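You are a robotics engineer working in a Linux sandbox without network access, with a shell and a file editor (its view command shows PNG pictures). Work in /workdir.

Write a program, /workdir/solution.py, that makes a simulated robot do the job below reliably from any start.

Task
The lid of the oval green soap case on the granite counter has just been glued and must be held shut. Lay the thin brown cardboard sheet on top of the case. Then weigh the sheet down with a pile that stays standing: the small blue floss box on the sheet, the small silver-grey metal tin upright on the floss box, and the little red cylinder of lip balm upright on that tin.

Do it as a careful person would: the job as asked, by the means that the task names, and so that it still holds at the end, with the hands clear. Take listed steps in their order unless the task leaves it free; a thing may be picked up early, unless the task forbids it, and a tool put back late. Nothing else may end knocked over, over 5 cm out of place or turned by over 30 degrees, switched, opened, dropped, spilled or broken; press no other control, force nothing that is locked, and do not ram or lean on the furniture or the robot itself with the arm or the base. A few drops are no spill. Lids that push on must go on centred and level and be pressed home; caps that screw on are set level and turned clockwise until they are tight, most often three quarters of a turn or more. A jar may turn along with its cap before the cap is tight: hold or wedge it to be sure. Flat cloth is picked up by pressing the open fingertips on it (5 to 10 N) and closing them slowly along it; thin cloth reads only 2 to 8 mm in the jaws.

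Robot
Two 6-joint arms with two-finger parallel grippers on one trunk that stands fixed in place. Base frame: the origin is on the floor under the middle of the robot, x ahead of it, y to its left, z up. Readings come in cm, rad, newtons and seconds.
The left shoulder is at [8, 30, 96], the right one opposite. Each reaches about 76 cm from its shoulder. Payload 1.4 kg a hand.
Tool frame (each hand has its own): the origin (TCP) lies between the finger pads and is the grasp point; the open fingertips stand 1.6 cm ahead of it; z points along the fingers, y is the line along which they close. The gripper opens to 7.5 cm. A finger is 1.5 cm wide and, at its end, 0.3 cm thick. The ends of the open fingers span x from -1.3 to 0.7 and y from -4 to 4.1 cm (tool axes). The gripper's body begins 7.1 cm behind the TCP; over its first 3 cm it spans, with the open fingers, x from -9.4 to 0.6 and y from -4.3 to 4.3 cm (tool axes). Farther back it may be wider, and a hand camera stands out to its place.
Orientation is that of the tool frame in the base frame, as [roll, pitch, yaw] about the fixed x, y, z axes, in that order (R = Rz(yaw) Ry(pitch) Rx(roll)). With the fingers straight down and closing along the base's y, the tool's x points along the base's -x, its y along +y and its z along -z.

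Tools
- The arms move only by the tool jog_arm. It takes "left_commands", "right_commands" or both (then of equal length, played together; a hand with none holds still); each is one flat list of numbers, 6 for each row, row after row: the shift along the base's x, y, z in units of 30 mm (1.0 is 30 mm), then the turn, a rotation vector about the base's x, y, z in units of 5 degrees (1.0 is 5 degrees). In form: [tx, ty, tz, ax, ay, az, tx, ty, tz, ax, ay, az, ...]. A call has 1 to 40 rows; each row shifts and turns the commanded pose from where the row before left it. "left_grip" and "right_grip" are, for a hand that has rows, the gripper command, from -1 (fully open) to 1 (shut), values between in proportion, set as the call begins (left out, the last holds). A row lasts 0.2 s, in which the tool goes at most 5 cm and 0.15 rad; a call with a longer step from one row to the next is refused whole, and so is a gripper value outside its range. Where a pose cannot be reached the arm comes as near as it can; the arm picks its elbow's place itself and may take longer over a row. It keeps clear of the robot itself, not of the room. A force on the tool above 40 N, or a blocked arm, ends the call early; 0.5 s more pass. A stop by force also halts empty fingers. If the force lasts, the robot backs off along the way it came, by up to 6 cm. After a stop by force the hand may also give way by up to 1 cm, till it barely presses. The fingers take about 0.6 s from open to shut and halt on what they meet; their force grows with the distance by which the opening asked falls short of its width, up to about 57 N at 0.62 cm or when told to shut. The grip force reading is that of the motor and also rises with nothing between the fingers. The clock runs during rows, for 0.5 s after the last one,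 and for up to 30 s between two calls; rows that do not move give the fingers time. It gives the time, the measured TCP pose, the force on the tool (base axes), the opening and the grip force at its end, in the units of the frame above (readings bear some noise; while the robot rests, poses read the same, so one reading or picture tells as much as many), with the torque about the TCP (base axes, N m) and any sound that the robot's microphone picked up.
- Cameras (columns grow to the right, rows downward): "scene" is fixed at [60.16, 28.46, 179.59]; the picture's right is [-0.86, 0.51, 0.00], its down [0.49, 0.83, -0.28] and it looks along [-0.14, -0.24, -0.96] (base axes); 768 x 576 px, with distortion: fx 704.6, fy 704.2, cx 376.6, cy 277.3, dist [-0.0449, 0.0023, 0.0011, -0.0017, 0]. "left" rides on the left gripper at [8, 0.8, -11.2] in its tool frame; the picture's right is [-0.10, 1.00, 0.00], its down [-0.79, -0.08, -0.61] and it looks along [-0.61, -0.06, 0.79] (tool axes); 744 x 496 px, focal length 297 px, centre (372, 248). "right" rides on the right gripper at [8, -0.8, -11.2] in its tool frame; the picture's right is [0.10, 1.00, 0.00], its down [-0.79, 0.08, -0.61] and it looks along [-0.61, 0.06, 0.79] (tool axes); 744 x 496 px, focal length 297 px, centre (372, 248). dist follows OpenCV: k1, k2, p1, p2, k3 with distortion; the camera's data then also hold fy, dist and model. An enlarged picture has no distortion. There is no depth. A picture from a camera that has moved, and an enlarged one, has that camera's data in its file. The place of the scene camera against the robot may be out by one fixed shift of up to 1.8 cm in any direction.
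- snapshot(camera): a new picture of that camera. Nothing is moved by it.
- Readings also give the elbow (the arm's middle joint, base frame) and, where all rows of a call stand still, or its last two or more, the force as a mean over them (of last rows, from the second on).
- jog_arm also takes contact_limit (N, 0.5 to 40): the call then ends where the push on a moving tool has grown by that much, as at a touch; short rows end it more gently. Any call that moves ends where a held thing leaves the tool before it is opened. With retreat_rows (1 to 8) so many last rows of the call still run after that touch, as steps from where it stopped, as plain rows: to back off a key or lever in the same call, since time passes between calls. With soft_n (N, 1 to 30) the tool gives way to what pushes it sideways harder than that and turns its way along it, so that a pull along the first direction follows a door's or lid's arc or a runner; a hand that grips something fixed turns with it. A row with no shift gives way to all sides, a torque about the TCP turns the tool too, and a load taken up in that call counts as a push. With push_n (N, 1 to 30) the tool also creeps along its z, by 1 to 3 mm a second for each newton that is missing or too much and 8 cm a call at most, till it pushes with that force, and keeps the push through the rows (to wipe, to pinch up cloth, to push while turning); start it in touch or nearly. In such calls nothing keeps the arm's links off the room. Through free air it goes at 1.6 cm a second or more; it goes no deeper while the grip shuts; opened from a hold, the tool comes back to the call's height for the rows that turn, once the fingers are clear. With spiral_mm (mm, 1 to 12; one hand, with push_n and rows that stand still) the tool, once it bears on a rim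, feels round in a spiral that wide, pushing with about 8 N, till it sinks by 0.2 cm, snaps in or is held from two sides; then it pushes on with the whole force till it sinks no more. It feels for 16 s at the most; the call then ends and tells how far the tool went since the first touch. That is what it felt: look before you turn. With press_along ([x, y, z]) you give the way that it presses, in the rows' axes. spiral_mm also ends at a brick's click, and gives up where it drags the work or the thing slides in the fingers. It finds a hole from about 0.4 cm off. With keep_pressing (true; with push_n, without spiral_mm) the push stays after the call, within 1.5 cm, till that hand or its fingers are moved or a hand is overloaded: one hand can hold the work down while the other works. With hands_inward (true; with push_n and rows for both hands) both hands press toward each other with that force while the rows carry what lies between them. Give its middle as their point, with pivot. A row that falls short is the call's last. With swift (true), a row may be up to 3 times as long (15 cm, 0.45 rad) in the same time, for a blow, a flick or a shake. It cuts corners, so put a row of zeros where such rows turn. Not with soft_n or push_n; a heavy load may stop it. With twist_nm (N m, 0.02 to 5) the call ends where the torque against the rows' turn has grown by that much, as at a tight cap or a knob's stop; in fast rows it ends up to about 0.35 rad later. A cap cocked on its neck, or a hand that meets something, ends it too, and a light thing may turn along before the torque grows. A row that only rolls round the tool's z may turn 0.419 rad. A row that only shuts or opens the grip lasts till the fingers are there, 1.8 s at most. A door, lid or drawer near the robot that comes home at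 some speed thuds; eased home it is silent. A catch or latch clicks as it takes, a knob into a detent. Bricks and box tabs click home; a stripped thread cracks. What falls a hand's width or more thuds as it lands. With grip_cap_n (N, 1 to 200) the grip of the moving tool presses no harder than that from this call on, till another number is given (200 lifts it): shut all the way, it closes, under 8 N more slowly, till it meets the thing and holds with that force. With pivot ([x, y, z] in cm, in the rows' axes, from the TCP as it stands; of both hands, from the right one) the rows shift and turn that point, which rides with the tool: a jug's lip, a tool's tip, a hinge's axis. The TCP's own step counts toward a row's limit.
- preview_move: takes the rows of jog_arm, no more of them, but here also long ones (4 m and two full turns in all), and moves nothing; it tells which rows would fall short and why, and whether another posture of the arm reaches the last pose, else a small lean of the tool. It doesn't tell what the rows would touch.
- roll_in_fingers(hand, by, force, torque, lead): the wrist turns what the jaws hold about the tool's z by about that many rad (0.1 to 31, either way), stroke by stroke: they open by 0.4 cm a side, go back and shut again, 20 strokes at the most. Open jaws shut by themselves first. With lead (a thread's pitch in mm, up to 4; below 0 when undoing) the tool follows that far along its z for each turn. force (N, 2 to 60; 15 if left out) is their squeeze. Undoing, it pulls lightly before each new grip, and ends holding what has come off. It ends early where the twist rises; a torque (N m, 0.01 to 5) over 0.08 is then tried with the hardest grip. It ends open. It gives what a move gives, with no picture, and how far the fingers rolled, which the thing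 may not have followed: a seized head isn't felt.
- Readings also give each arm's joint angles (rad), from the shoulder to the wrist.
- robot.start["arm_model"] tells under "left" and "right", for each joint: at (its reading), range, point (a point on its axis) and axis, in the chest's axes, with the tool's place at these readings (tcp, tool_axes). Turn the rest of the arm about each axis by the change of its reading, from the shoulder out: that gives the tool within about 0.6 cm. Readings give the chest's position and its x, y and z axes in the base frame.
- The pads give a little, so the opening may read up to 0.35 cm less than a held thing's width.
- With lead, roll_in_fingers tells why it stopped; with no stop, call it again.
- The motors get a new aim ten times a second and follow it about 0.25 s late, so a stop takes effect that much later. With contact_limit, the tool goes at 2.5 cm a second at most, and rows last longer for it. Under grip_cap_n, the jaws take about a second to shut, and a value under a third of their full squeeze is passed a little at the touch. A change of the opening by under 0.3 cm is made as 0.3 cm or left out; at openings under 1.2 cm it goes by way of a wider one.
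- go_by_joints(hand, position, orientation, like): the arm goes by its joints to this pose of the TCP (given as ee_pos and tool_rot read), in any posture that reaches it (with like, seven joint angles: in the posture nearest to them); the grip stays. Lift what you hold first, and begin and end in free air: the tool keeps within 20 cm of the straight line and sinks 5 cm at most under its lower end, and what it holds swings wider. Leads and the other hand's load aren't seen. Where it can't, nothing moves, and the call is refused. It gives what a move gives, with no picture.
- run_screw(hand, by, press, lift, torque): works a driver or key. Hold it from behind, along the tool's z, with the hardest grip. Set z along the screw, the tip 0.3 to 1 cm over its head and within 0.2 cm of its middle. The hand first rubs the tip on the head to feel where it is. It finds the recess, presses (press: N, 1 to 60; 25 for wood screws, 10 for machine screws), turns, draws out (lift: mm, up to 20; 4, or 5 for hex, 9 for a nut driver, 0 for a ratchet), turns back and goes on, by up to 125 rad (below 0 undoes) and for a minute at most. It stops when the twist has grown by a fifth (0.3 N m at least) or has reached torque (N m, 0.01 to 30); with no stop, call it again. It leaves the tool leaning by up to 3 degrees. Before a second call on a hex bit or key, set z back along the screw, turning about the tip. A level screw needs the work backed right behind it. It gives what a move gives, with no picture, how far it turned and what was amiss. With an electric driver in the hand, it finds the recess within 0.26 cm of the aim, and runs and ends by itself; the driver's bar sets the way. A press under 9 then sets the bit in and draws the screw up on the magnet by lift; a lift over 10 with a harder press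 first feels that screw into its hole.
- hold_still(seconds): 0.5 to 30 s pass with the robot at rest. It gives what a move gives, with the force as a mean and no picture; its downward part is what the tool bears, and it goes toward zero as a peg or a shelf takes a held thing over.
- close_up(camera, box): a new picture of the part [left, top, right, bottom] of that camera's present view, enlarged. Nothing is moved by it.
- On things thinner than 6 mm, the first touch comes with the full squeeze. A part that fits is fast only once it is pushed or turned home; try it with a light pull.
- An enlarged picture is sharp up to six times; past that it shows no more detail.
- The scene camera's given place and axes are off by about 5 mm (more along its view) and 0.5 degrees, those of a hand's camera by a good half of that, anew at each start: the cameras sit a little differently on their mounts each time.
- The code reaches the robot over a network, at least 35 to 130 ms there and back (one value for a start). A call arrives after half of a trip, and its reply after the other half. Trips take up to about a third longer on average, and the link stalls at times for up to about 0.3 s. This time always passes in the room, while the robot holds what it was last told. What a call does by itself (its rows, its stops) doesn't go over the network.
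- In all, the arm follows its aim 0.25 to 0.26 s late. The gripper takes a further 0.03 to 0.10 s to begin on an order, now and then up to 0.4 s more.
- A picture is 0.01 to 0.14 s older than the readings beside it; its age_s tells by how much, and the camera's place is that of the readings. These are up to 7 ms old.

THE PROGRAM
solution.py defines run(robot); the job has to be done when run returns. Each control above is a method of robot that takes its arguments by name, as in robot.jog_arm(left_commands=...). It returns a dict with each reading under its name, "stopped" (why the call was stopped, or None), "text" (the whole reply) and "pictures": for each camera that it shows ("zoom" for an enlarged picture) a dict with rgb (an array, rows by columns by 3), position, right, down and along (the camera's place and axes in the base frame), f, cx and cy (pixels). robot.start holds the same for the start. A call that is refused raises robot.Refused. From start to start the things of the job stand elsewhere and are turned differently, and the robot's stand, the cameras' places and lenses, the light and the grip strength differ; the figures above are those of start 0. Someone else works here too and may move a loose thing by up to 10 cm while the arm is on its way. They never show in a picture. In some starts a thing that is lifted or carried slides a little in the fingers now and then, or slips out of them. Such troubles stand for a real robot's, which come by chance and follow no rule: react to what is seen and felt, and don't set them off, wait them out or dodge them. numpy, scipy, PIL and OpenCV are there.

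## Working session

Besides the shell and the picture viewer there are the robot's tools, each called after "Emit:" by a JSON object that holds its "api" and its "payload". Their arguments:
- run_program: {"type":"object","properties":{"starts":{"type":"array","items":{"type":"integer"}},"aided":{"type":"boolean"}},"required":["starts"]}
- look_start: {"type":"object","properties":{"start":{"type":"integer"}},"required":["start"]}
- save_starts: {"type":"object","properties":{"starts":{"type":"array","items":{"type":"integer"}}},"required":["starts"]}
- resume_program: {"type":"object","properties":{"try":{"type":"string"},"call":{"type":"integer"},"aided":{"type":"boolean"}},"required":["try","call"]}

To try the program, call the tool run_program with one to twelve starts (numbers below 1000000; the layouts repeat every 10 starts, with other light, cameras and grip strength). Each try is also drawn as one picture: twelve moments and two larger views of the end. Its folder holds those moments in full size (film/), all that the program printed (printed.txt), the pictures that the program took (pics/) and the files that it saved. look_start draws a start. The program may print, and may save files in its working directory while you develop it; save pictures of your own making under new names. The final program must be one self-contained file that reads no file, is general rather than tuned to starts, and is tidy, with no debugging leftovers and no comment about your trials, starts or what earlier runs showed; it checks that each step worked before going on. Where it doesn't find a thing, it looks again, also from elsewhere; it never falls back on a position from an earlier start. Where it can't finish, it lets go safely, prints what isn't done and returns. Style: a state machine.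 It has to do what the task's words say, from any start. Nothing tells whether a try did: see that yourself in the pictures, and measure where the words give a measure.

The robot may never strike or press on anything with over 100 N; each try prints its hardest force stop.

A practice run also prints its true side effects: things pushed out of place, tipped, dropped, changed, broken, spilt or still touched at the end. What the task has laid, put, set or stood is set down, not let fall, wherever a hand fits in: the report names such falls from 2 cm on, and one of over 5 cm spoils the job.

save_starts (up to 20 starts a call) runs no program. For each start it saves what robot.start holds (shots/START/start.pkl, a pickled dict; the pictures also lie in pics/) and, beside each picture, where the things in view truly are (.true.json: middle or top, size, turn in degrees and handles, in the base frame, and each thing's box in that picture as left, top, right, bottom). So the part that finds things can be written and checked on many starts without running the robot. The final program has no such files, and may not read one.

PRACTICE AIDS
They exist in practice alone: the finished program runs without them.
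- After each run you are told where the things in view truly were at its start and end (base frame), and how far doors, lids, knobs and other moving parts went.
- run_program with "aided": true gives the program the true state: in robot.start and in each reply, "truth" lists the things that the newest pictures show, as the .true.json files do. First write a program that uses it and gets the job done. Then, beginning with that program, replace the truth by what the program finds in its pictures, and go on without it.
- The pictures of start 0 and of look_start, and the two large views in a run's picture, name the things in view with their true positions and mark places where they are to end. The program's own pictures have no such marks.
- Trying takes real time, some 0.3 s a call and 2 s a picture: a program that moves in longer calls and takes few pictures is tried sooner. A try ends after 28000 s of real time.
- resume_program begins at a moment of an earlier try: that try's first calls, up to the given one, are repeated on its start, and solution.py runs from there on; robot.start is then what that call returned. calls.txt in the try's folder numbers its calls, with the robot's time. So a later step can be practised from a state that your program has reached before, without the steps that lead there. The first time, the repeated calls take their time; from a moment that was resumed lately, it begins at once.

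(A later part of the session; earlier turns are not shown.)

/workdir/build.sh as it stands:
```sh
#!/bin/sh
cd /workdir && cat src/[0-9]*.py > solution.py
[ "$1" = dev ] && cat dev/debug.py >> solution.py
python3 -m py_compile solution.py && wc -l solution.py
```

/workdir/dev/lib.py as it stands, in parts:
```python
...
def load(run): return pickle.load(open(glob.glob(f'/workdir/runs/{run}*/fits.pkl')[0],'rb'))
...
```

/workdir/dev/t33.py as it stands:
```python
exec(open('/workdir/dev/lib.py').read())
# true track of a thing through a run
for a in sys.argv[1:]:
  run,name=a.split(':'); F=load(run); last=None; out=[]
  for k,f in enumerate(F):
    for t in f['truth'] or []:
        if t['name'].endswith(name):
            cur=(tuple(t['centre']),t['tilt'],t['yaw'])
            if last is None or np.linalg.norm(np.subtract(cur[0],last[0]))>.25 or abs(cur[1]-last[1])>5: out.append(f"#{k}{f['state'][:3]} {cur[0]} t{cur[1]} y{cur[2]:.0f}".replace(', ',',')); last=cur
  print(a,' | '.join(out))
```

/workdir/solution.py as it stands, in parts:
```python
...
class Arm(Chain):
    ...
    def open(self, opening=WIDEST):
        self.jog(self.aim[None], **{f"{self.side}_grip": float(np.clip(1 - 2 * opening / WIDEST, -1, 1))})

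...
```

View /workdir/runs/023_start411/film.png

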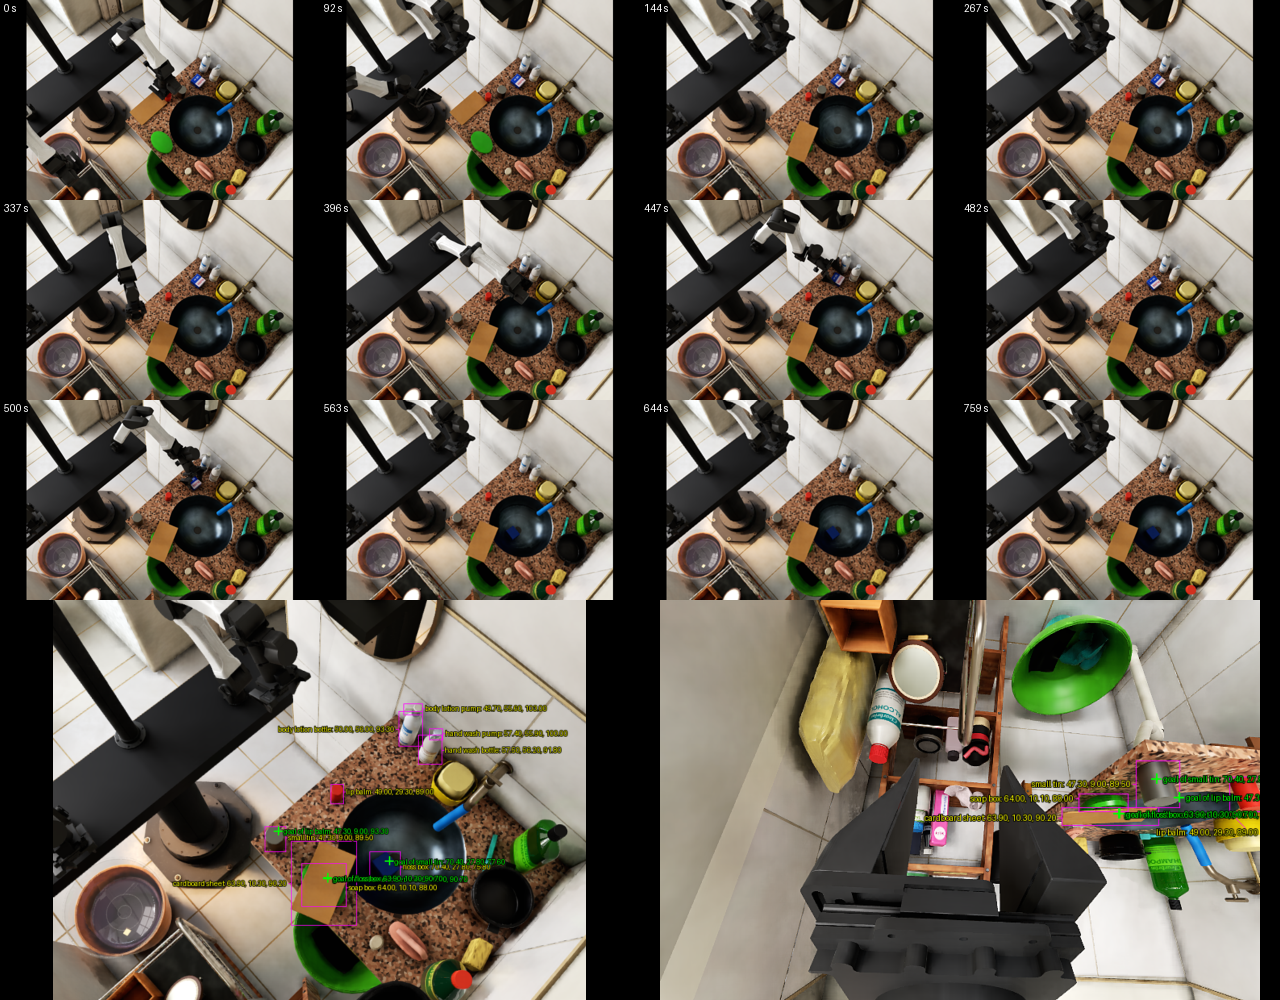

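```bash
cd /workdir && n=$(grep -n "TROUBLE the tin is no" runs/023_start411/log.txt | cut -d: -f1) && sed -n "$((n-16)),$((n+8))p" runs/023_start411/log.txt | sed 's/  */ /g' | cut -c1-130; python3 dev/t33.py 023_start411:tin | head -12 | cut -c1-200; cat dev/t30.py | head -30
```

```text
 fit#201 hand cardboard sheetx1 d[ 0.01 -0.21 0.02] r[0. 0. 0.7] e0.75 c0.91 v0.78
 slide [ 1.83 -1.08 -1.75] [-0.3 0.1 -0.1] got [ 1.8 -1.21 -1.67] [-0.9 0.5 -0.6] F[-5 0 0]
 locate left ok doubt 0.16 d[ 0.01 0.06 -0.01] r[ 0. -0. 0.1]
 fit#203 hand soap casex1 d[-0.02 -0.4 0.08] r[ 0. 0. -1.3] e0.68 c0.38 v0.11 BAD
 fit#205 hand floss boxx1 d[ 0.22 -0.19 -0. ] r[ 0. 0. -0.4] e0.78 c0.90 v0.97
 fit#208 hand tinx1 d[ 0.26 -0.26 -0.14] r[0. 0. 0.] e0.55 c0.87 v1.00
 fit#210 hand lip balmx1 d[-0.16 0. 0.12] r[0. 0. 0.] e0.79 c1.00 v1.00
 fit#212 hand cardboard sheetx1 d[-0.2 -0.35 0.08] r[ 0. 0. -0.3] e0.88 c0.72 v0.48
 slide [ 2.88 -1.71 -2.6 ] [ 0.5 -0.4 0.3] got [ 3.04 -1.67 -2.35] [ 0.5 -1.3 0.5] F[-3 0 1]
 slide [-0.17 -0.03 -0.26] [ 0.1 0.9 -0.2] got [-0.25 -0.05 -0.38] [ 0.3 1.3 -0.1] F[-3 -2 0]
GRASP call 113 t=190
 locate left ok doubt 0.15 d[-0. 0.02 -0.01] r[0. 0. 0.]
 fit#216 hand floss boxx1 d[ 0.19 -0.07 0.03] r[ 0. 0. -0.7] e0.72 c0.92 v0.61
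 fit#219 hand tinx1 d[ 0.31 0.91 -0.24] r[0. 0. 0.] e0.37 c0.90 v1.00 BAD
 fit#220 scene tinx1 d[ 0.39 -0.07 0. ] r[0. 0. 0.] e0.74 c0.10 v0.80 GONE
 fit#221 hand lip balmx1 d[-0.08 0.02 0.07] r[0. 0. 0.] e0.83 c0.97 v0.95
 TROUBLE the tin is no longer where it was
RECOVER call 115 t=190
 slide [-3.23 1.86 4.18] [0. 0. 0.] got [-3.23 1.85 4.05] [0.2 0.4 0.3] F[ 1 -1 -2]
 fit#225 zoom lip balmx1 d[-0. -0. 0.] r[0. 0. 0.] e0.76 c1.00 v1.00
 fit#226 zoom tinx1 d[0.29 0.01 0. ] r[0. 0. 0.] e0.79 c1.00 v1.00
 fit#227 zoom floss boxx1 d[0. 0. 0.] r[ 0. 0. -0.1] e0.86 c0.75 v1.00
 fit#228 zoom floss boxx1 d[-0.22 0.21 0. ] r[ 0. 0. -0.2] e0.68 c0.75 v1.00
 fit#229 zoom cardboard sheetx1 d[-0. -0. 0.] r[0. 0. 0.] e0.71 c1.00 v1.00
SURVEY call 122 t=195
023_start411:tin #0unf (51.9,36.1,89.5) t0 y13 | #279gra (52.3,35.9,91.7) t1 y13 | #280rec (52.3,35.9,89.5) t0 y11 | #343gra (52.0,35.8,91.2) t1 y11 | #344car (52.0,33.6,98.2) t3 y12 | #354car (49.8,2
exec(open('/workdir/dev/t16.py').read())
def holds2(thing,lo,hi):
    yaws = np.arange(0, 360, 10 if thing.round else 90) * DEG
    for (height, back), pitch, end in product(thing.grips[:1], np.arange(lo,hi+1,10) * DEG, (ORIGIN, thing.flip)):
        back = max(back, 2.3 - thing.size[0] / 2)
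        yield pitch,end @ aimed(height * UP - back * level(yaws), yaws, pitch)
th=TIN if sys.argv[1]=='tin' else BALM
for s in (5,3,0,4,8,9):
    arms,room,S=setup(s); C=room.counter; C.basin=(C.basin[0],16.5)
    room.poses[SHEET]=standing(room.top_of(CASE),-.8); room.poses[FLOSS]=standing(room.top_of(SHEET),0); beds=C.beds(); line=f'{s} x{C.basin[0][0]:.0f} y{C.basin[0][1]:.0f}:'
    for yaw in (0,30,60,90,120,150):
        k=np.argmin(np.linalg.norm(beds.p[:,:2]-C.basin[0]-2*level(yaw*DEG)[:2],axis=1))
        room.poses[th]=beds.at(k)@standing((0,0,0),yaw*DEG)@th.rests[1]
        res={}
        for a in arms:
            for pitch,g in holds2(th,60,140):
                m,pick,seat=best_pick(a,room,th,g); key=pitch>101*DEG
                if m>res.get(key,(-np.inf,))[0]: res[key]=(m,a.side[0],round(pitch/DEG))
        line+=f" |{yaw} "+' '.join(f"{v[1]}{v[2]}:{v[0]:.1f}" for k,v in sorted(res.items()))
    print(line)
```

```bash
cd /workdir && ./build.sh && awk 'length>120{print FILENAME": "FNR}' solution.py; diff -r src_022 src; cp -r src src_024; md5sum solution.py
```

```text
1902 solution.py
diff -r src_022/20_vision.py src/20_vision.py
128a129,133
>     def faint(self):
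>         """All in colour, though with few clear edges, as against a background of the same colour."""
>         return self.edge > 0.2 and self.colour > 0.9 and self.visible > 0.5
> 
>     @property
diff -r src_022/60_job.py src/60_job.py
237,238c237,240
<                 if fit.good or fit.visible > 0.5:
<                     self.note(thing, fit.pose if fit.good else None)
---
>                 if fit.good or fit.faint and fit.pose.p[2] > self.room.counter.z + 1:
>                     self.note(thing, fit.pose)
>                 elif fit.visible > 0.5:
>                     self.note(thing, None)
3eeaa6b1a998f0e1f88fc1c17c4baa16  solution.py
```

Emit:
{"api": "run_program", "payload": {"starts": [520,521,522,523,524,525,526,527,528,529]}}

```text
start 520: the program ran to its end; ended at 483 s after 312 calls; force stops 0; side effects: none; picture: runs/024_start520/film.png
truly, at the start (base frame, cm): cardboard sheet middle [55.5, 3.2, 86.2], turned -90.0 degrees; soap box middle [65.8, -4.8, 88.0], turned -94.0 degrees; floss box middle [58.0, 32.0, 87.5], turned -90.0 degrees; small tin middle [57.5, 24.7, 89.5], turned -158.0 degrees; lip balm middle [59.0, 14.1, 89.0], turned -90.0 degrees; body lotion bottle middle [60.0, 41.0, 93.3], turned -40.0 degrees; body lotion pump middle [59.7, 40.6, 103.0], slid to -0.0 (shut 0.0, open 1.3); hand wash bottle middle [67.5, 41.2, 91.8], turned -10.0 degrees; hand wash pump middle [67.4, 40.9, 100.0], slid to -0.0 (shut 0.0, open 1.3); soap tub middle [78.5, 38.6, 89.0], turned -90.0 degrees; round soap cake middle [78.5, 38.6, 90.5], turned -90.0 degrees
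truly, at the end (base frame, cm): cardboard sheet middle [65.9, -4.8, 90.2], turned -46.0 degrees; soap box middle [65.8, -4.8, 88.0], turned -94.0 degrees; floss box middle [65.9, -4.7, 91.9], turned -119.0 degrees; small tin middle [66.1, -5.0, 96.9], turned -139.0 degrees; lip balm middle [66.0, -5.0, 103.4], turned -95.0 degrees; body lotion pump middle [59.7, 40.6, 103.0], slid to -0.0 (shut 0.0, open 1.3); body lotion bottle middle [60.0, 41.0, 93.3], turned -40.0 degrees; hand wash pump middle [67.4, 40.9, 100.0], slid to -0.0 (shut 0.0, open 1.3)
truly, parts that move: body lotion pump slides from 0 (shut) to 13 (open) mm: -0 at the start, -0 to -0 on the way, -0 at the end; hand wash pump slides from 0 (shut) to 13 (open) mm: -0 at the start, -0 to -0 on the way, -0 at the end; washbasin tap turns from 0 (shut) to 120 (open) degrees: 0 at the start, 0 to 0 on the way, 0 at the end
REACH: the tin is no longer where it was
The pile stands on the soap case.

start 521: the program ran to its end; ended at 443 s after 304 calls; force stops 0; side effects: none; picture: runs/024_start521/film.png
truly, at the start (base frame, cm): cardboard sheet middle [45.5, 18.2, 86.2], turned -90.0 degrees; soap box middle [64.0, 10.1, 88.0], turned 179.0 degrees; floss box middle [53.3, 48.0, 87.5], turned -86.0 degrees; small tin middle [51.9, 36.1, 89.5], turned 13.0 degrees; lip balm middle [49.0, 29.1, 89.0], turned -90.0 degrees; body lotion bottle middle [50.0, 56.0, 93.3], turned -40.0 degrees; body lotion pump middle [49.7, 55.6, 103.0], slid to -0.0 (shut 0.0, open 1.3); hand wash bottle middle [57.5, 56.2, 91.8], turned -10.0 degrees; hand wash pump middle [57.4, 55.9, 100.0], slid to -0.0 (shut 0.0, open 1.3); stand mirror glass middle [56.5, -37.5, 58.5], turned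 to 0.0 degrees (shut -30.0, open 45.0); soap tub middle [68.5, 53.6, 89.0], turned -90.0 degrees; round soap cake middle [68.5, 53.6, 90.5], turned -90.0 degrees; cleaning alcohol bottle middle [64.5, -45.2, 64.4], turned -100.0 degrees; bag of rags middle [60.8, -54.8, 66.5]; wooden box middle [46.5, -48.2, 55.0], turned -87.0 degrees; stand mirror middle [56.3, -37.5, 54.3], turned -82.0 degrees
truly, at the end (base frame, cm): cardboard sheet middle [64.2, 10.1, 90.2], turned -63.0 degrees; soap box middle [64.0, 10.1, 88.0], turned 179.0 degrees; floss box middle [64.1, 10.1, 91.9], turned 163.0 degrees; small tin middle [64.3, 10.0, 96.9], turned 27.0 degrees; lip balm middle [64.3, 9.8, 103.4], turned -135.0 degrees; body lotion pump middle [49.7, 55.6, 103.0], slid to -0.0 (shut 0.0, open 1.3); body lotion bottle middle [50.0, 56.0, 93.3], turned -40.0 degrees; hand wash pump middle [57.4, 55.9, 100.0], slid to -0.0 (shut 0.0, open 1.3)
truly, parts that move: body lotion pump slides from 0 (shut) to 13 (open) mm: -0 at the start, -0 to -0 on the way, -0 at the end; hand wash pump slides from 0 (shut) to 13 (open) mm: -0 at the start, -0 to -0 on the way, -0 at the end; stand mirror glass turns from -30 (shut) to 45 (open) degrees: 0 at the start, 0 to 0 on the way, 0 at the end; washbasin tap turns from 0 (shut) to 120 (open) degrees: 0 at the start, 0 to 0 on the way, 0 at the end
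The pile stands on the soap case.

start 522: the program ran to its end; ended at 373 s after 259 calls; force stops 0; side effects: none; picture: runs/024_start522/film.png
truly, at the start (base frame, cm): cardboard sheet middle [45.5, 3.2, 86.2], turned -90.0 degrees; soap box middle [60.3, -3.1, 88.0], turned 6.0 degrees; floss box middle [49.0, 31.4, 87.5], turned 2.0 degrees; small tin middle [46.7, 23.4, 89.5], turned 58.0 degrees; lip balm middle [49.0, 14.1, 89.0], turned -90.0 degrees; body lotion bottle middle [50.0, 41.0, 93.3], turned -40.0 degrees; body lotion pump middle [49.7, 40.6, 103.0], slid to -0.0 (shut 0.0, open 1.3); hand wash bottle middle [57.5, 41.2, 91.8], turned -10.0 degrees; hand wash pump middle [57.4, 40.9, 100.0], slid to -0.0 (shut 0.0, open 1.3); soap tub middle [68.5, 38.6, 89.0], turned -90.0 degrees; round soap cake middle [68.5, 38.6, 90.5], turned -90.0 degrees; lid middle [64.5, -60.2, 77.7], turned -100.0 degrees; stand mirror glass middle [56.5, -52.5, 58.5], turned to 0.0 degrees (shut -30.0, open 45.0)
truly, at the end (base frame, cm): cardboard sheet middle [60.5, -3.2, 90.2], turned -94.0 degrees; soap box middle [60.3, -3.1, 88.0], turned 6.0 degrees; floss box middle [60.5, -3.2, 91.9], turned -27.0 degrees; small tin middle [60.5, -3.4, 96.9], turned 81.0 degrees; lip balm middle [60.5, -3.4, 103.4], turned -93.0 degrees; body lotion pump middle [49.7, 40.6, 103.0], slid to -0.0 (shut 0.0, open 1.3); body lotion bottle middle [50.0, 41.0, 93.3], turned -40.0 degrees; hand wash pump middle [57.4, 40.9, 100.0], slid to -0.0 (shut 0.0, open 1.3); hand wash bottle middle [57.5, 41.2, 91.8], turned -10.0 degrees
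truly, parts that move: body lotion pump slides from 0 (shut) to 13 (open) mm: -0 at the start, -0 to -0 on the way, -0 at the end; hand wash pump slides from 0 (shut) to 13 (open) mm: -0 at the start, -0 to -0 on the way, -0 at the end; stand mirror glass turns from -30 (shut) to 45 (open) degrees: 0 at the start, 0 to 0 on the way, 0 at the end; washbasin tap turns from 0 (shut) to 120 (open) degrees: 0 at the start, 0 to 0 on the way, 0 at the end
REACH: the tin is no longer where it was
The pile stands on the soap case.

start 523: the program ran to its end; ended at 391 s after 278 calls; force stops 0; side effects: none; picture: runs/024_start523/film.png
truly, at the start (base frame, cm): cardboard sheet middle [45.5, 8.2, 86.2], turned -90.0 degrees; soap box middle [66.1, -0.1, 88.0], turned 157.0 degrees; floss box middle [45.7, 36.5, 87.5], turned 131.0 degrees; small tin middle [56.6, 35.6, 89.5], turned 64.0 degrees; lip balm middle [49.0, 19.1, 89.0], turned -90.0 degrees; body lotion bottle middle [50.0, 46.0, 93.3], turned -40.0 degrees; body lotion pump middle [49.7, 45.6, 103.0], slid to -0.0 (shut 0.0, open 1.3); hand wash bottle middle [57.5, 46.2, 91.8], turned -10.0 degrees; hand wash pump middle [57.4, 45.9, 100.0], slid to -0.0 (shut 0.0, open 1.3); soap tub middle [68.5, 43.6, 89.0], turned -90.0 degrees; round soap cake middle [68.5, 43.6, 90.5], turned -90.0 degrees; lid middle [64.5, -55.2, 77.7], turned -100.0 degrees; stand mirror glass middle [56.5, -47.5, 58.5], turned to 0.0 degrees (shut -30.0, open 45.0); washbasin tap middle [75.7, 43.0, 107.1], turned to 0.0 degrees (shut 0.0, open 120.0); cleaning alcohol bottle middle [64.5, -55.2, 64.4], turned -100.0 degrees; stand mirror middle [56.3, -47.5, 54.3], turned -82.0 degrees
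truly, at the end (base frame, cm): cardboard sheet middle [66.3, -0.1, 90.2], turned -42.0 degrees; soap box middle [66.1, -0.1, 88.0], turned 157.0 degrees; floss box middle [66.0, -0.3, 91.9], turned 64.0 degrees; small tin middle [66.3, -0.2, 96.9], turned -10.0 degrees; lip balm middle [66.4, -0.5, 103.4], turned -92.0 degrees; body lotion pump middle [49.7, 45.6, 103.0], slid to -0.0 (shut 0.0, open 1.3); body lotion bottle middle [50.0, 46.0, 93.3], turned -40.0 degrees; hand wash pump middle [57.4, 45.9, 100.0], slid to -0.0 (shut 0.0, open 1.3); hand wash bottle middle [57.5, 46.2, 91.8], turned -10.0 degrees
truly, parts that move: body lotion pump slides from 0 (shut) to 13 (open) mm: -0 at the start, -0 to -0 on the way, -0 at the end; hand wash pump slides from 0 (shut) to 13 (open) mm: -0 at the start, -0 to -0 on the way, -0 at the end; stand mirror glass turns from -30 (shut) to 45 (open) degrees: 0 at the start, 0 to 0 on the way, 0 at the end; washbasin tap turns from 0 (shut) to 120 (open) degrees: 0 at the start, 0 to 0 on the way, 0 at the end
REACH: the tin is no longer where it was
The pile stands on the soap case.

start 524: the program ran to its end; ended at 364 s after 241 calls; force stops 0; side effects: none; picture: runs/024_start524/film.png
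truly, at the start (base frame, cm): cardboard sheet middle [50.5, 18.2, 86.2], turned -90.0 degrees; soap box middle [63.4, 9.5, 88.0], turned 99.0 degrees; floss box middle [51.4, 46.1, 87.5], turned -104.0 degrees; small tin middle [55.4, 34.6, 89.5], turned 90.0 degrees; lip balm middle [54.0, 29.1, 89.0], turned -90.0 degrees; body lotion bottle middle [55.0, 56.0, 93.3], turned -40.0 degrees; body lotion pump middle [54.7, 55.6, 103.0], slid to -0.0 (shut 0.0, open 1.3); hand wash bottle middle [62.5, 56.2, 91.8], turned -10.0 degrees; hand wash pump middle [62.4, 55.9, 100.0], slid to -0.0 (shut 0.0, open 1.3); stand mirror glass middle [61.5, -37.5, 58.5], turned to 0.0 degrees (shut -30.0, open 45.0); wooden box middle [51.5, -48.2, 55.0], turned -87.0 degrees; soap tub middle [73.5, 53.6, 89.0], turned -90.0 degrees; round soap cake middle [73.5, 53.6, 90.5], turned -90.0 degrees; bag of rags middle [65.8, -54.8, 66.5]; cleaning alcohol bottle middle [69.5, -45.2, 64.4], turned -100.0 degrees; stand mirror middle [61.3, -37.5, 54.3], turned -82.0 degrees
truly, at the end (base frame, cm): cardboard sheet middle [63.3, 9.4, 90.2], turned -54.0 degrees; soap box middle [63.4, 9.5, 88.0], turned 99.0 degrees; floss box middle [63.3, 9.3, 91.9], turned -102.0 degrees; small tin middle [63.3, 9.3, 96.9], turned 9.0 degrees; lip balm middle [63.3, 9.0, 103.4], turned -110.0 degrees; body lotion pump middle [54.7, 55.6, 103.0], slid to -0.0 (shut 0.0, open 1.3); body lotion bottle middle [55.0, 56.0, 93.3], turned -40.0 degrees; hand wash pump middle [62.4, 55.9, 100.0], slid to -0.0 (shut 0.0, open 1.3)
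truly, parts that move: body lotion pump slides from 0 (shut) to 13 (open) mm: -0 at the start, -0 to -0 on the way, -0 at the end; hand wash pump slides from 0 (shut) to 13 (open) mm: -0 at the start, -0 to -0 on the way, -0 at the end; stand mirror glass turns from -30 (shut) to 45 (open) degrees: 0 at the start, 0 to 0 on the way, 0 at the end; washbasin tap turns from 0 (shut) to 120 (open) degrees: 0 at the start, 0 to 0 on the way, 0 at the end
The pile stands on the soap case.

start 525: the program ran to its end; ended at 443 s after 311 calls; force stops 0; side effects: none; picture: runs/024_start525/film.png
truly, at the start (base frame, cm): cardboard sheet middle [40.5, 8.2, 86.2], turned -90.0 degrees; soap box middle [58.2, -1.0, 88.0], turned -17.0 degrees; floss box middle [43.9, 36.0, 87.5], turned 164.0 degrees; small tin middle [46.8, 26.3, 89.5], turned -129.0 degrees; lip balm middle [44.0, 19.1, 89.0], turned -90.0 degrees; body lotion bottle middle [45.0, 46.0, 93.3], turned -40.0 degrees; body lotion pump middle [44.7, 45.6, 103.0], slid to -0.0 (shut 0.0, open 1.3); hand wash bottle middle [52.5, 46.2, 91.8], turned -10.0 degrees; hand wash pump middle [52.4, 45.9, 100.0], slid to -0.0 (shut 0.0, open 1.3); lid middle [59.5, -55.2, 77.7], turned -100.0 degrees; soap tub middle [63.5, 43.6, 89.0], turned -90.0 degrees; round soap cake middle [63.5, 43.6, 90.5], turned -90.0 degrees; stand mirror glass middle [51.5, -47.5, 58.5], turned to 0.0 degrees (shut -30.0, open 45.0); cleaning alcohol bottle middle [59.5, -55.2, 64.4], turned -100.0 degrees; stand mirror middle [51.3, -47.5, 54.3], turned -82.0 degrees; rag middle [81.8, -30.8, 78.6], its own corners [[81.1, -25.6, 76.6], [88.7, -28.6, 76.6], [78.6, -38.5, 78.6], [83.2, -34.3, 77.3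]], 38% lying open
truly, at the end (base frame, cm): cardboard sheet middle [58.4, -1.0, 90.2], turned -50.0 degrees; soap box middle [58.2, -1.0, 88.0], turned -17.0 degrees; floss box middle [58.4, -1.2, 91.9], turned 60.0 degrees; small tin middle [58.5, -1.3, 96.9], turned -123.0 degrees; lip balm middle [58.4, -1.3, 103.4], turned -102.0 degrees; body lotion pump middle [44.7, 45.6, 103.0], slid to -0.0 (shut 0.0, open 1.3); body lotion bottle middle [45.0, 46.0, 93.3], turned -40.0 degrees; hand wash pump middle [52.4, 45.9, 100.0], slid to -0.0 (shut 0.0, open 1.3); hand wash bottle middle [52.5, 46.2, 91.8], turned -10.0 degrees; round soap cake middle [63.5, 43.6, 90.5], turned -90.0 degrees; soap tub middle [63.5, 43.6, 89.0], turned -90.0 degrees
truly, parts that move: body lotion pump slides from 0 (shut) to 13 (open) mm: -0 at the start, -0 to -0 on the way, -0 at the end; hand wash pump slides from 0 (shut) to 13 (open) mm: -0 at the start, -0 to -0 on the way, -0 at the end; stand mirror glass turns from -30 (shut) to 45 (open) degrees: 0 at the start, 0 to 0 on the way, 0 at the end; washbasin tap turns from 0 (shut) to 120 (open) degrees: 0 at the start, 0 to 0 on the way, 0 at the end
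REACH: the floss box is no longer where it was
The pile stands on the soap case.

start 526: the program ran to its end; ended at 477 s after 265 calls; force stops 0; side effects: floss box tipped; floss box was dropped, not set down; floss box was let fall 11 cm into its place; picture: runs/024_start526/film.png
truly, at the start (base frame, cm): cardboard sheet middle [40.5, 8.2, 86.2], turned -90.0 degrees; soap box middle [53.2, -0.1, 88.0], turned -10.0 degrees; floss box middle [47.5, 29.7, 87.5], turned 5.0 degrees; small tin middle [40.3, 27.1, 89.5], turned 84.0 degrees; lip balm middle [44.0, 19.1, 89.0], turned -90.0 degrees; body lotion bottle middle [45.0, 46.0, 93.3], turned -40.0 degrees; body lotion pump middle [44.7, 45.6, 103.0], slid to -0.0 (shut 0.0, open 1.3); hand wash bottle middle [52.5, 46.2, 91.8], turned -10.0 degrees; hand wash pump middle [52.4, 45.9, 100.0], slid to -0.0 (shut 0.0, open 1.3); lid middle [59.5, -55.2, 77.7], turned -100.0 degrees; soap tub middle [63.5, 43.6, 89.0], turned -90.0 degrees; round soap cake middle [63.5, 43.6, 90.5], turned -90.0 degrees; stand mirror glass middle [51.5, -47.5, 58.5], turned to 0.0 degrees (shut -30.0, open 45.0); cleaning alcohol bottle middle [59.5, -55.2, 64.4], turned -100.0 degrees; stand mirror middle [51.3, -47.5, 54.3], turned -82.0 degrees; cotton pad pack middle [82.5, -39.3, 85.7], turned -102.0 degrees
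truly, at the end (base frame, cm): cardboard sheet middle [53.3, -0.2, 90.2], turned -38.0 degrees; soap box middle [53.2, -0.1, 88.0], turned -10.0 degrees; floss box middle [61.7, 22.4, 77.4], turned 19.0 degrees; small tin middle [42.4, 11.2, 89.5], turned 97.0 degrees; lip balm middle [44.2, 19.3, 89.0], turned -82.0 degrees; body lotion pump middle [44.7, 45.6, 103.0], slid to -0.0 (shut 0.0, open 1.3); body lotion bottle middle [45.0, 46.0, 93.3], turned -40.0 degrees; hand wash pump middle [52.4, 45.9, 100.0], slid to -0.0 (shut 0.0, open 1.3); hand wash bottle middle [52.5, 46.2, 91.8], turned -10.0 degrees; round soap cake middle [63.5, 43.6, 90.5], turned -90.0 degrees; soap tub middle [63.5, 43.6, 89.0], turned -90.0 degrees
truly, parts that move: body lotion pump slides from 0 (shut) to 13 (open) mm: -0 at the start, -0 to -0 on the way, -0 at the end; hand wash pump slides from 0 (shut) to 13 (open) mm: -0 at the start, -0 to -0 on the way, -0 at the end; stand mirror glass turns from -30 (shut) to 45 (open) degrees: 0 at the start, 0 to 0 on the way, 0 at the end; washbasin tap turns from 0 (shut) to 120 (open) degrees: 0 at the start, 0 to 0 on the way, 0 at the end
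CARRY: the left arm was stopped: stopped in row 6 (left hand): the held thing left the tool; the commanded pose is now the measured one
Not to be seen: floss box
Not to be seen: floss box
Not to be seen: floss box
Not on the pile: floss box, tin, lip balm

start 527: the program ran to its end; ended at 395 s after 282 calls; force stops 0; side effects: none; picture: runs/024_start527/film.png
truly, at the start (base frame, cm): cardboard sheet middle [45.5, 13.2, 86.2], turned -90.0 degrees; soap box middle [61.0, 6.7, 88.0], turned 11.0 degrees; floss box middle [45.9, 41.9, 87.5], turned 36.0 degrees; small tin middle [45.9, 31.5, 89.5], turned 93.0 degrees; lip balm middle [49.0, 24.1, 89.0], turned -90.0 degrees; body lotion bottle middle [50.0, 51.0, 93.3], turned -40.0 degrees; body lotion pump middle [49.7, 50.6, 103.0], slid to -0.0 (shut 0.0, open 1.3); lid middle [64.5, -50.2, 77.7], turned -100.0 degrees; hand wash bottle middle [57.5, 51.2, 91.8], turned -10.0 degrees; hand wash pump middle [57.4, 50.9, 100.0], slid to -0.0 (shut 0.0, open 1.3); stand mirror glass middle [56.5, -42.5, 58.5], turned to 0.0 degrees (shut -30.0, open 45.0); cleaning alcohol bottle middle [64.5, -50.2, 64.4], turned -100.0 degrees; wooden box middle [46.5, -53.2, 55.0], turned -87.0 degrees; soap tub middle [68.5, 48.6, 89.0], turned -90.0 degrees; bag of rags middle [60.8, -59.8, 66.5]; stand mirror middle [56.3, -42.5, 54.3], turned -82.0 degrees
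truly, at the end (base frame, cm): cardboard sheet middle [61.1, 6.4, 90.2], turned -26.0 degrees; soap box middle [61.0, 6.7, 88.0], turned 11.0 degrees; floss box middle [61.1, 6.4, 91.9], turned -24.0 degrees; small tin middle [61.2, 6.5, 96.9], turned 23.0 degrees; lip balm middle [61.3, 6.4, 103.4], turned -84.0 degrees; body lotion pump middle [49.7, 50.6, 103.0], slid to -0.0 (shut 0.0, open 1.3); body lotion bottle middle [50.0, 51.0, 93.3], turned -40.0 degrees; hand wash pump middle [57.4, 50.9, 100.0], slid to -0.0 (shut 0.0, open 1.3); hand wash bottle middle [57.5, 51.2, 91.8], turned -10.0 degrees
truly, parts that move: body lotion pump slides from 0 (shut) to 13 (open) mm: -0 at the start, -0 to -0 on the way, -0 at the end; hand wash pump slides from 0 (shut) to 13 (open) mm: -0 at the start, -0 to -0 on the way, -0 at the end; stand mirror glass turns from -30 (shut) to 45 (open) degrees: 0 at the start, 0 to 0 on the way, 0 at the end; washbasin tap turns from 0 (shut) to 120 (open) degrees: 0 at the start, 0 to 0 on the way, 0 at the end
REACH: the tin is no longer where it was
The pile stands on the soap case.

start 528: the program ran to its end; ended at 351 s after 257 calls; force stops 0; side effects: none; picture: runs/024_start528/film.png
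truly, at the start (base frame, cm): cardboard sheet middle [50.5, 13.2, 86.2], turned -90.0 degrees; soap box middle [62.9, 4.6, 88.0], turned -95.0 degrees; floss box middle [51.2, 34.3, 87.5], turned -21.0 degrees; small tin middle [61.1, 40.1, 89.5], turned -26.0 degrees; lip balm middle [54.0, 24.1, 89.0], turned -90.0 degrees; body lotion bottle middle [55.0, 51.0, 93.3], turned -40.0 degrees; body lotion pump middle [54.7, 50.6, 103.0], slid to -0.0 (shut 0.0, open 1.3); hand wash bottle middle [62.5, 51.2, 91.8], turned -10.0 degrees; hand wash pump middle [62.4, 50.9, 100.0], slid to -0.0 (shut 0.0, open 1.3); lid middle [69.5, -50.2, 77.7], turned -100.0 degrees; soap tub middle [73.5, 48.6, 89.0], turned -90.0 degrees; round soap cake middle [73.5, 48.6, 90.5], turned -90.0 degrees; stand mirror glass middle [61.5, -42.5, 58.5], turned to 0.0 degrees (shut -30.0, open 45.0); wooden box middle [51.5, -53.2, 55.0], turned -87.0 degrees; cleaning alcohol bottle middle [69.5, -50.2, 64.4], turned -100.0 degrees
truly, at the end (base frame, cm): cardboard sheet middle [63.0, 4.7, 90.2], turned -83.0 degrees; soap box middle [62.9, 4.6, 88.0], turned -95.0 degrees; floss box middle [62.9, 4.7, 91.9], turned -25.0 degrees; small tin middle [63.4, 4.6, 96.9], turned -29.0 degrees; lip balm middle [63.3, 4.3, 103.4], turned -85.0 degrees; body lotion pump middle [54.7, 50.6, 103.0], slid to -0.0 (shut 0.0, open 1.3); body lotion bottle middle [55.0, 51.0, 93.3], turned -40.0 degrees
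truly, parts that move: body lotion pump slides from 0 (shut) to 13 (open) mm: -0 at the start, -0 to -0 on the way, -0 at the end; hand wash pump slides from 0 (shut) to 13 (open) mm: -0 at the start, -0 to -0 on the way, -0 at the end; stand mirror glass turns from -30 (shut) to 45 (open) degrees: 0 at the start, 0 to 0 on the way, 0 at the end; washbasin tap turns from 0 (shut) to 120 (open) degrees: 0 at the start, 0 to 0 on the way, 0 at the end
REACH: the tin is no longer where it was
The pile stands on the soap case.

start 529: the program ran to its end; ended at 457 s after 305 calls; force stops 0; side effects: none; picture: runs/024_start529/film.png
truly, at the start (base frame, cm): cardboard sheet middle [55.5, 3.2, 86.2], turned -90.0 degrees; soap box middle [70.4, -4.5, 88.0], turned -109.0 degrees; floss box middle [60.5, 31.9, 87.5], turned -10.0 degrees; small tin middle [56.3, 21.9, 89.5], turned 6.0 degrees; lip balm middle [59.0, 14.1, 89.0], turned -90.0 degrees; body lotion bottle middle [60.0, 41.0, 93.3], turned -40.0 degrees; body lotion pump middle [59.7, 40.6, 103.0], slid to -0.0 (shut 0.0, open 1.3); hand wash bottle middle [67.5, 41.2, 91.8], turned -10.0 degrees; hand wash pump middle [67.4, 40.9, 100.0], slid to -0.0 (shut 0.0, open 1.3); soap tub middle [78.5, 38.6, 89.0], turned -90.0 degrees; round soap cake middle [78.5, 38.6, 90.5], turned -90.0 degrees
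truly, at the end (base frame, cm): cardboard sheet middle [70.7, -4.5, 90.2], turned -51.0 degrees; soap box middle [70.4, -4.5, 88.0], turned -109.0 degrees; floss box middle [70.6, -4.4, 91.9], turned -68.0 degrees; small tin middle [70.4, -4.6, 96.9], turned -5.0 degrees; lip balm middle [70.5, -4.3, 103.4], turned -97.0 degrees; body lotion pump middle [59.7, 40.6, 103.0], slid to -0.0 (shut 0.0, open 1.3); body lotion bottle middle [60.0, 41.0, 93.3], turned -40.0 degrees; hand wash pump middle [67.4, 40.9, 100.0], slid to -0.0 (shut 0.0, open 1.3)
truly, parts that move: body lotion pump slides from 0 (shut) to 13 (open) mm: -0 at the start, -0 to -0 on the way, -0 at the end; hand wash pump slides from 0 (shut) to 13 (open) mm: -0 at the start, -0 to -0 on the way, -0 at the end; washbasin tap turns from 0 (shut) to 120 (open) degrees: 0 at the start, 0 to 0 on the way, 0 at the end
The pile stands on the soap case.
```

```bash
cd /workdir; md5sum solution.py; python3 - <<'E'
import glob,json,os
import numpy as np
D='/workdir/runs/024_start526/'
names=sorted(os.path.basename(f)[:-5] for f in glob.glob(D+'pics/*.json'))
calls=[l.split() for l in open(D+'calls.txt') if l[0].isdigit()]
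shots=[c for c in calls if c[3] in('snapshot','close_up')]
for n,c in list(zip(names[3:],shots))[-125:-60]:
    p=json.load(open(D+'pics/'+n+'.json')); print(n,c[1],np.round(p['position']).astype(int).tolist() if 'left' in n or 'right' in n else '',end=' | ')
E
```

```text
3eeaa6b1a998f0e1f88fc1c17c4baa16  solution.py
058_zoom 84.9  | 063_right 96.4 [16, 7, 99] | 064_scene 96.5  | 066_right 99.3 [16, 6, 90] | 067_scene 99.4  | 070_right 104.0 [19, 7, 89] | 071_scene 104.1  | 078_right 113.3 [23, 8, 89] | 079_scene 113.4  | 084_right 122.9 [23, 7, 92] | 085_zoom 123.0  | 087_right 126.5 [23, 1, 96] | 088_zoom 126.7  | 089_scene 126.8  | 091_right 130.1 [26, -8, 98] | 092_zoom 130.3  | 093_scene 130.4  | 095_right 133.7 [36, -9, 97] | 096_zoom 133.9  | 097_scene 134.1  | 099_right 136.7 [40, -11, 95] | 100_zoom 136.9  | 101_scene 137.0  | 103_right 139.3 [43, -13, 93] | 104_zoom 139.5  | 105_scene 139.6  | 106_right 140.0 [43, -13, 93] | 107_zoom 140.2  | 108_scene 140.3  | 111_right 144.1 [43, -13, 91] | 112_zoom 144.3  | 113_scene 144.4  | 118_right 150.8 [43, -13, 90] | 119_zoom 150.9  | 120_scene 151.1  | 124_right 157.9 [40, -19, 90] | 127_scene 164.2  | 128_zoom 164.3  | 129_zoom 164.4  | 130_zoom 164.6  | 131_zoom 164.8  | 135_left 198.6 [22, 32, 98] | 136_scene 198.8  | 138_left 200.7 [22, 32, 96] | 139_scene 200.9  | 141_left 203.6 [24, 31, 94] | 142_scene 203.8  | 144_left 207.3 [27, 31, 91] | 145_scene 207.6  | 150_left 217.1 [28, 31, 94] | 153_left 221.2 [29, 26, 101] | 154_scene 221.4  | 156_left 224.6 [29, 17, 102] | 157_scene 224.9  | 159_left 227.8 [30, 12, 95] | 160_scene 228.7  | 161_left 229.1 [30, 12, 95] | 162_scene 230.1  | 164_left 232.7 [30, 12, 93] | 165_scene 233.7  | 168_left 237.8 [29, 12, 92] | 169_scene 238.8  | 173_left 245.3 [24, 11, 96] |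 175_scene 249.3  | 176_zoom 249.4  | 
```

View /workdir/runs/024_start526/film.png

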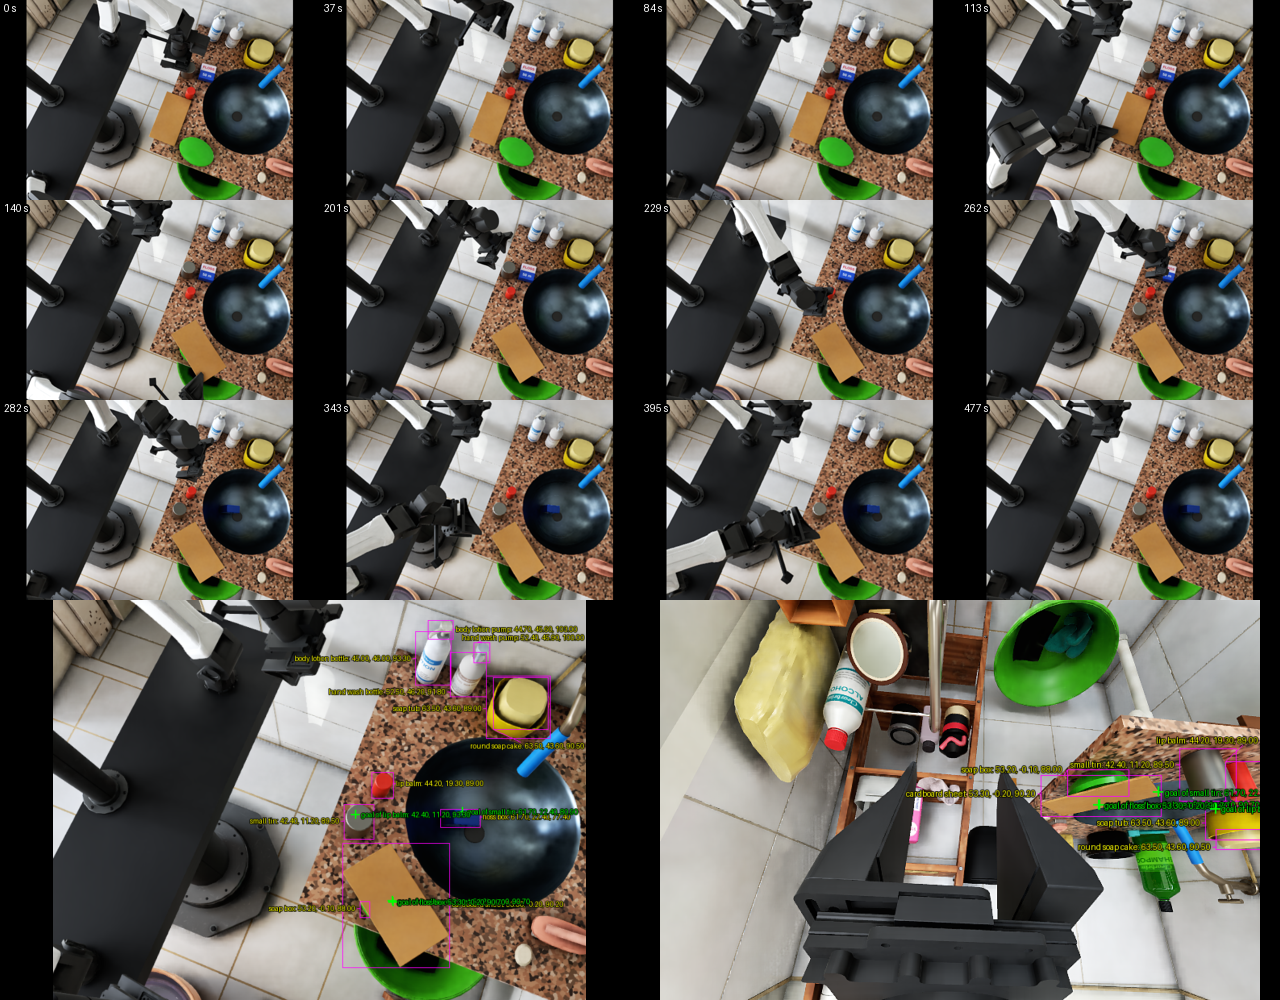

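```bash
cd /workdir && cat dev/t16.py; ls shots | tr '\n' ' '
```

```text
exec(open('/workdir/dev/lib.py').read())
np.set_printoptions(precision=1,suppress=True,linewidth=170)
N={'soap case':'soap box','tin':'small tin'}
def desc(t): return f"y{np.degrees(heading(t.R[:,2])):.0f} p{180-np.degrees(t.tilt):.0f}"
def setup(s):
    d=pickle.load(open(f'/workdir/shots/{s}/start.pkl','rb')); T={t['name']:t for t in json.load(open(f'/workdir/shots/{s}/pics/000_scene.true.json'))['things']}
    class R: start=d
    arms=[Arm(R,h) for h in('left','right')]
    arms[0].other,arms[1].other=arms[::-1]
    for a in arms: r=aimed([a.shoulder*[1,1,0]+(18,0,102)],[0.0],30*DEG); a.rest=a.posture=a.solve(r,a.facing(r))[0][0]; a.reading=a.forward(a.posture)
    v=View(d['pictures']['scene']); C=Counter([v],86,(28,-25),(100,70)); S=np.array(T['cardboard sheet']['centre'])
    C.front,C.right,C.left=S[0]-3,S[1]-13.75,S[1]+40; C.corner=standing((C.front,C.right,86)); room=Room(C); C.basin=(S[:2]+(25.9,13.7),16.0)
    g=C.grid()[...,:2]-S[:2]; C.clutter=np.maximum(0,np.min([np.linalg.norm(g-c,axis=-1)-r for c,r in(((4.5,38),2.8),((12,38),2.8),((23,35),6))],0))
    for th in PILE:
        t=T[N.get(th.name,th.name)]; room.poses[th]=standing((*t['centre'][:2],86),t['yaw']*DEG)
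    return arms,room,S
if __name__=='__main__' and 't16' in sys.argv[0]:
  for s in map(int,sys.argv[1:]):
    arms,room,S=setup(s); line=f'{s}:'
    while room.stacked()<5:
        k=room.stacked(); spot=room.top_of(PILE[k-1]); t0=time.time()
        p=plan_step(arms,room,PILE[k],spot,PILE[max(2,k):],CRAMPED if k>1 else -np.inf); th=p.thing; t1=time.time()
        if p is NO_PLAN: line+=' | NONE'; break
        a=p.arm; seat=seated(th,p.pick.inverse()@room.poses[th]); pl=p.goal@seat.inverse(); hold=seat.inverse()
        a.posture=a.solve(aimed([(24,np.sign(a.shoulder[1])*29,102)],[0],30*DEG),a.zero)[0][0]; a.opening=opening_for(th)
        sol=lambda t:a.solve(t.at(None),a.facing(t.at(None)))[0][0]
        r=route(a,room,sol(backed(p.pick))); a.posture=sol(p.pick); a.reading=a.forward(a.posture); a.load=(th,seat); a.opening=th.size[2 if th is SHEET else 0]; del room.poses[th]
        sh=lift_off(a,room); a.posture=sol(p.pick.shifted(sh)); q=plan_landing(p,room); pl=q.goal@hold; r=route(a,room,sol(pl.shifted(HOVER*UP))); a.load=None; a.posture=a.rest; a.reading=a.forward(a.rest)
        line+=f" | {'' if p.spot is spot else 'ASIDE '+th.name}{'' if q.spot is p.spot else ' CHANGED'} {a.side[0]} {p.merit:.1f} {hold.p[:2] if th is SHEET else np.r_[hold.p[2],np.hypot(*hold.p[:2])]} {desc(p.pick)} > {desc(pl)} {t1-t0:.0f}s"
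        room.poses[th]=standing(q.spot,heading(q.goal.R[:,0]))
    print(line)
0 1 10 11 12 13 14 15 16 17 18 19 2 20 21 22 23 24 25 26 27 28 29 3 30 32 34 35 36 37 39 4 40 46 49 5 6 7 8 9 
```

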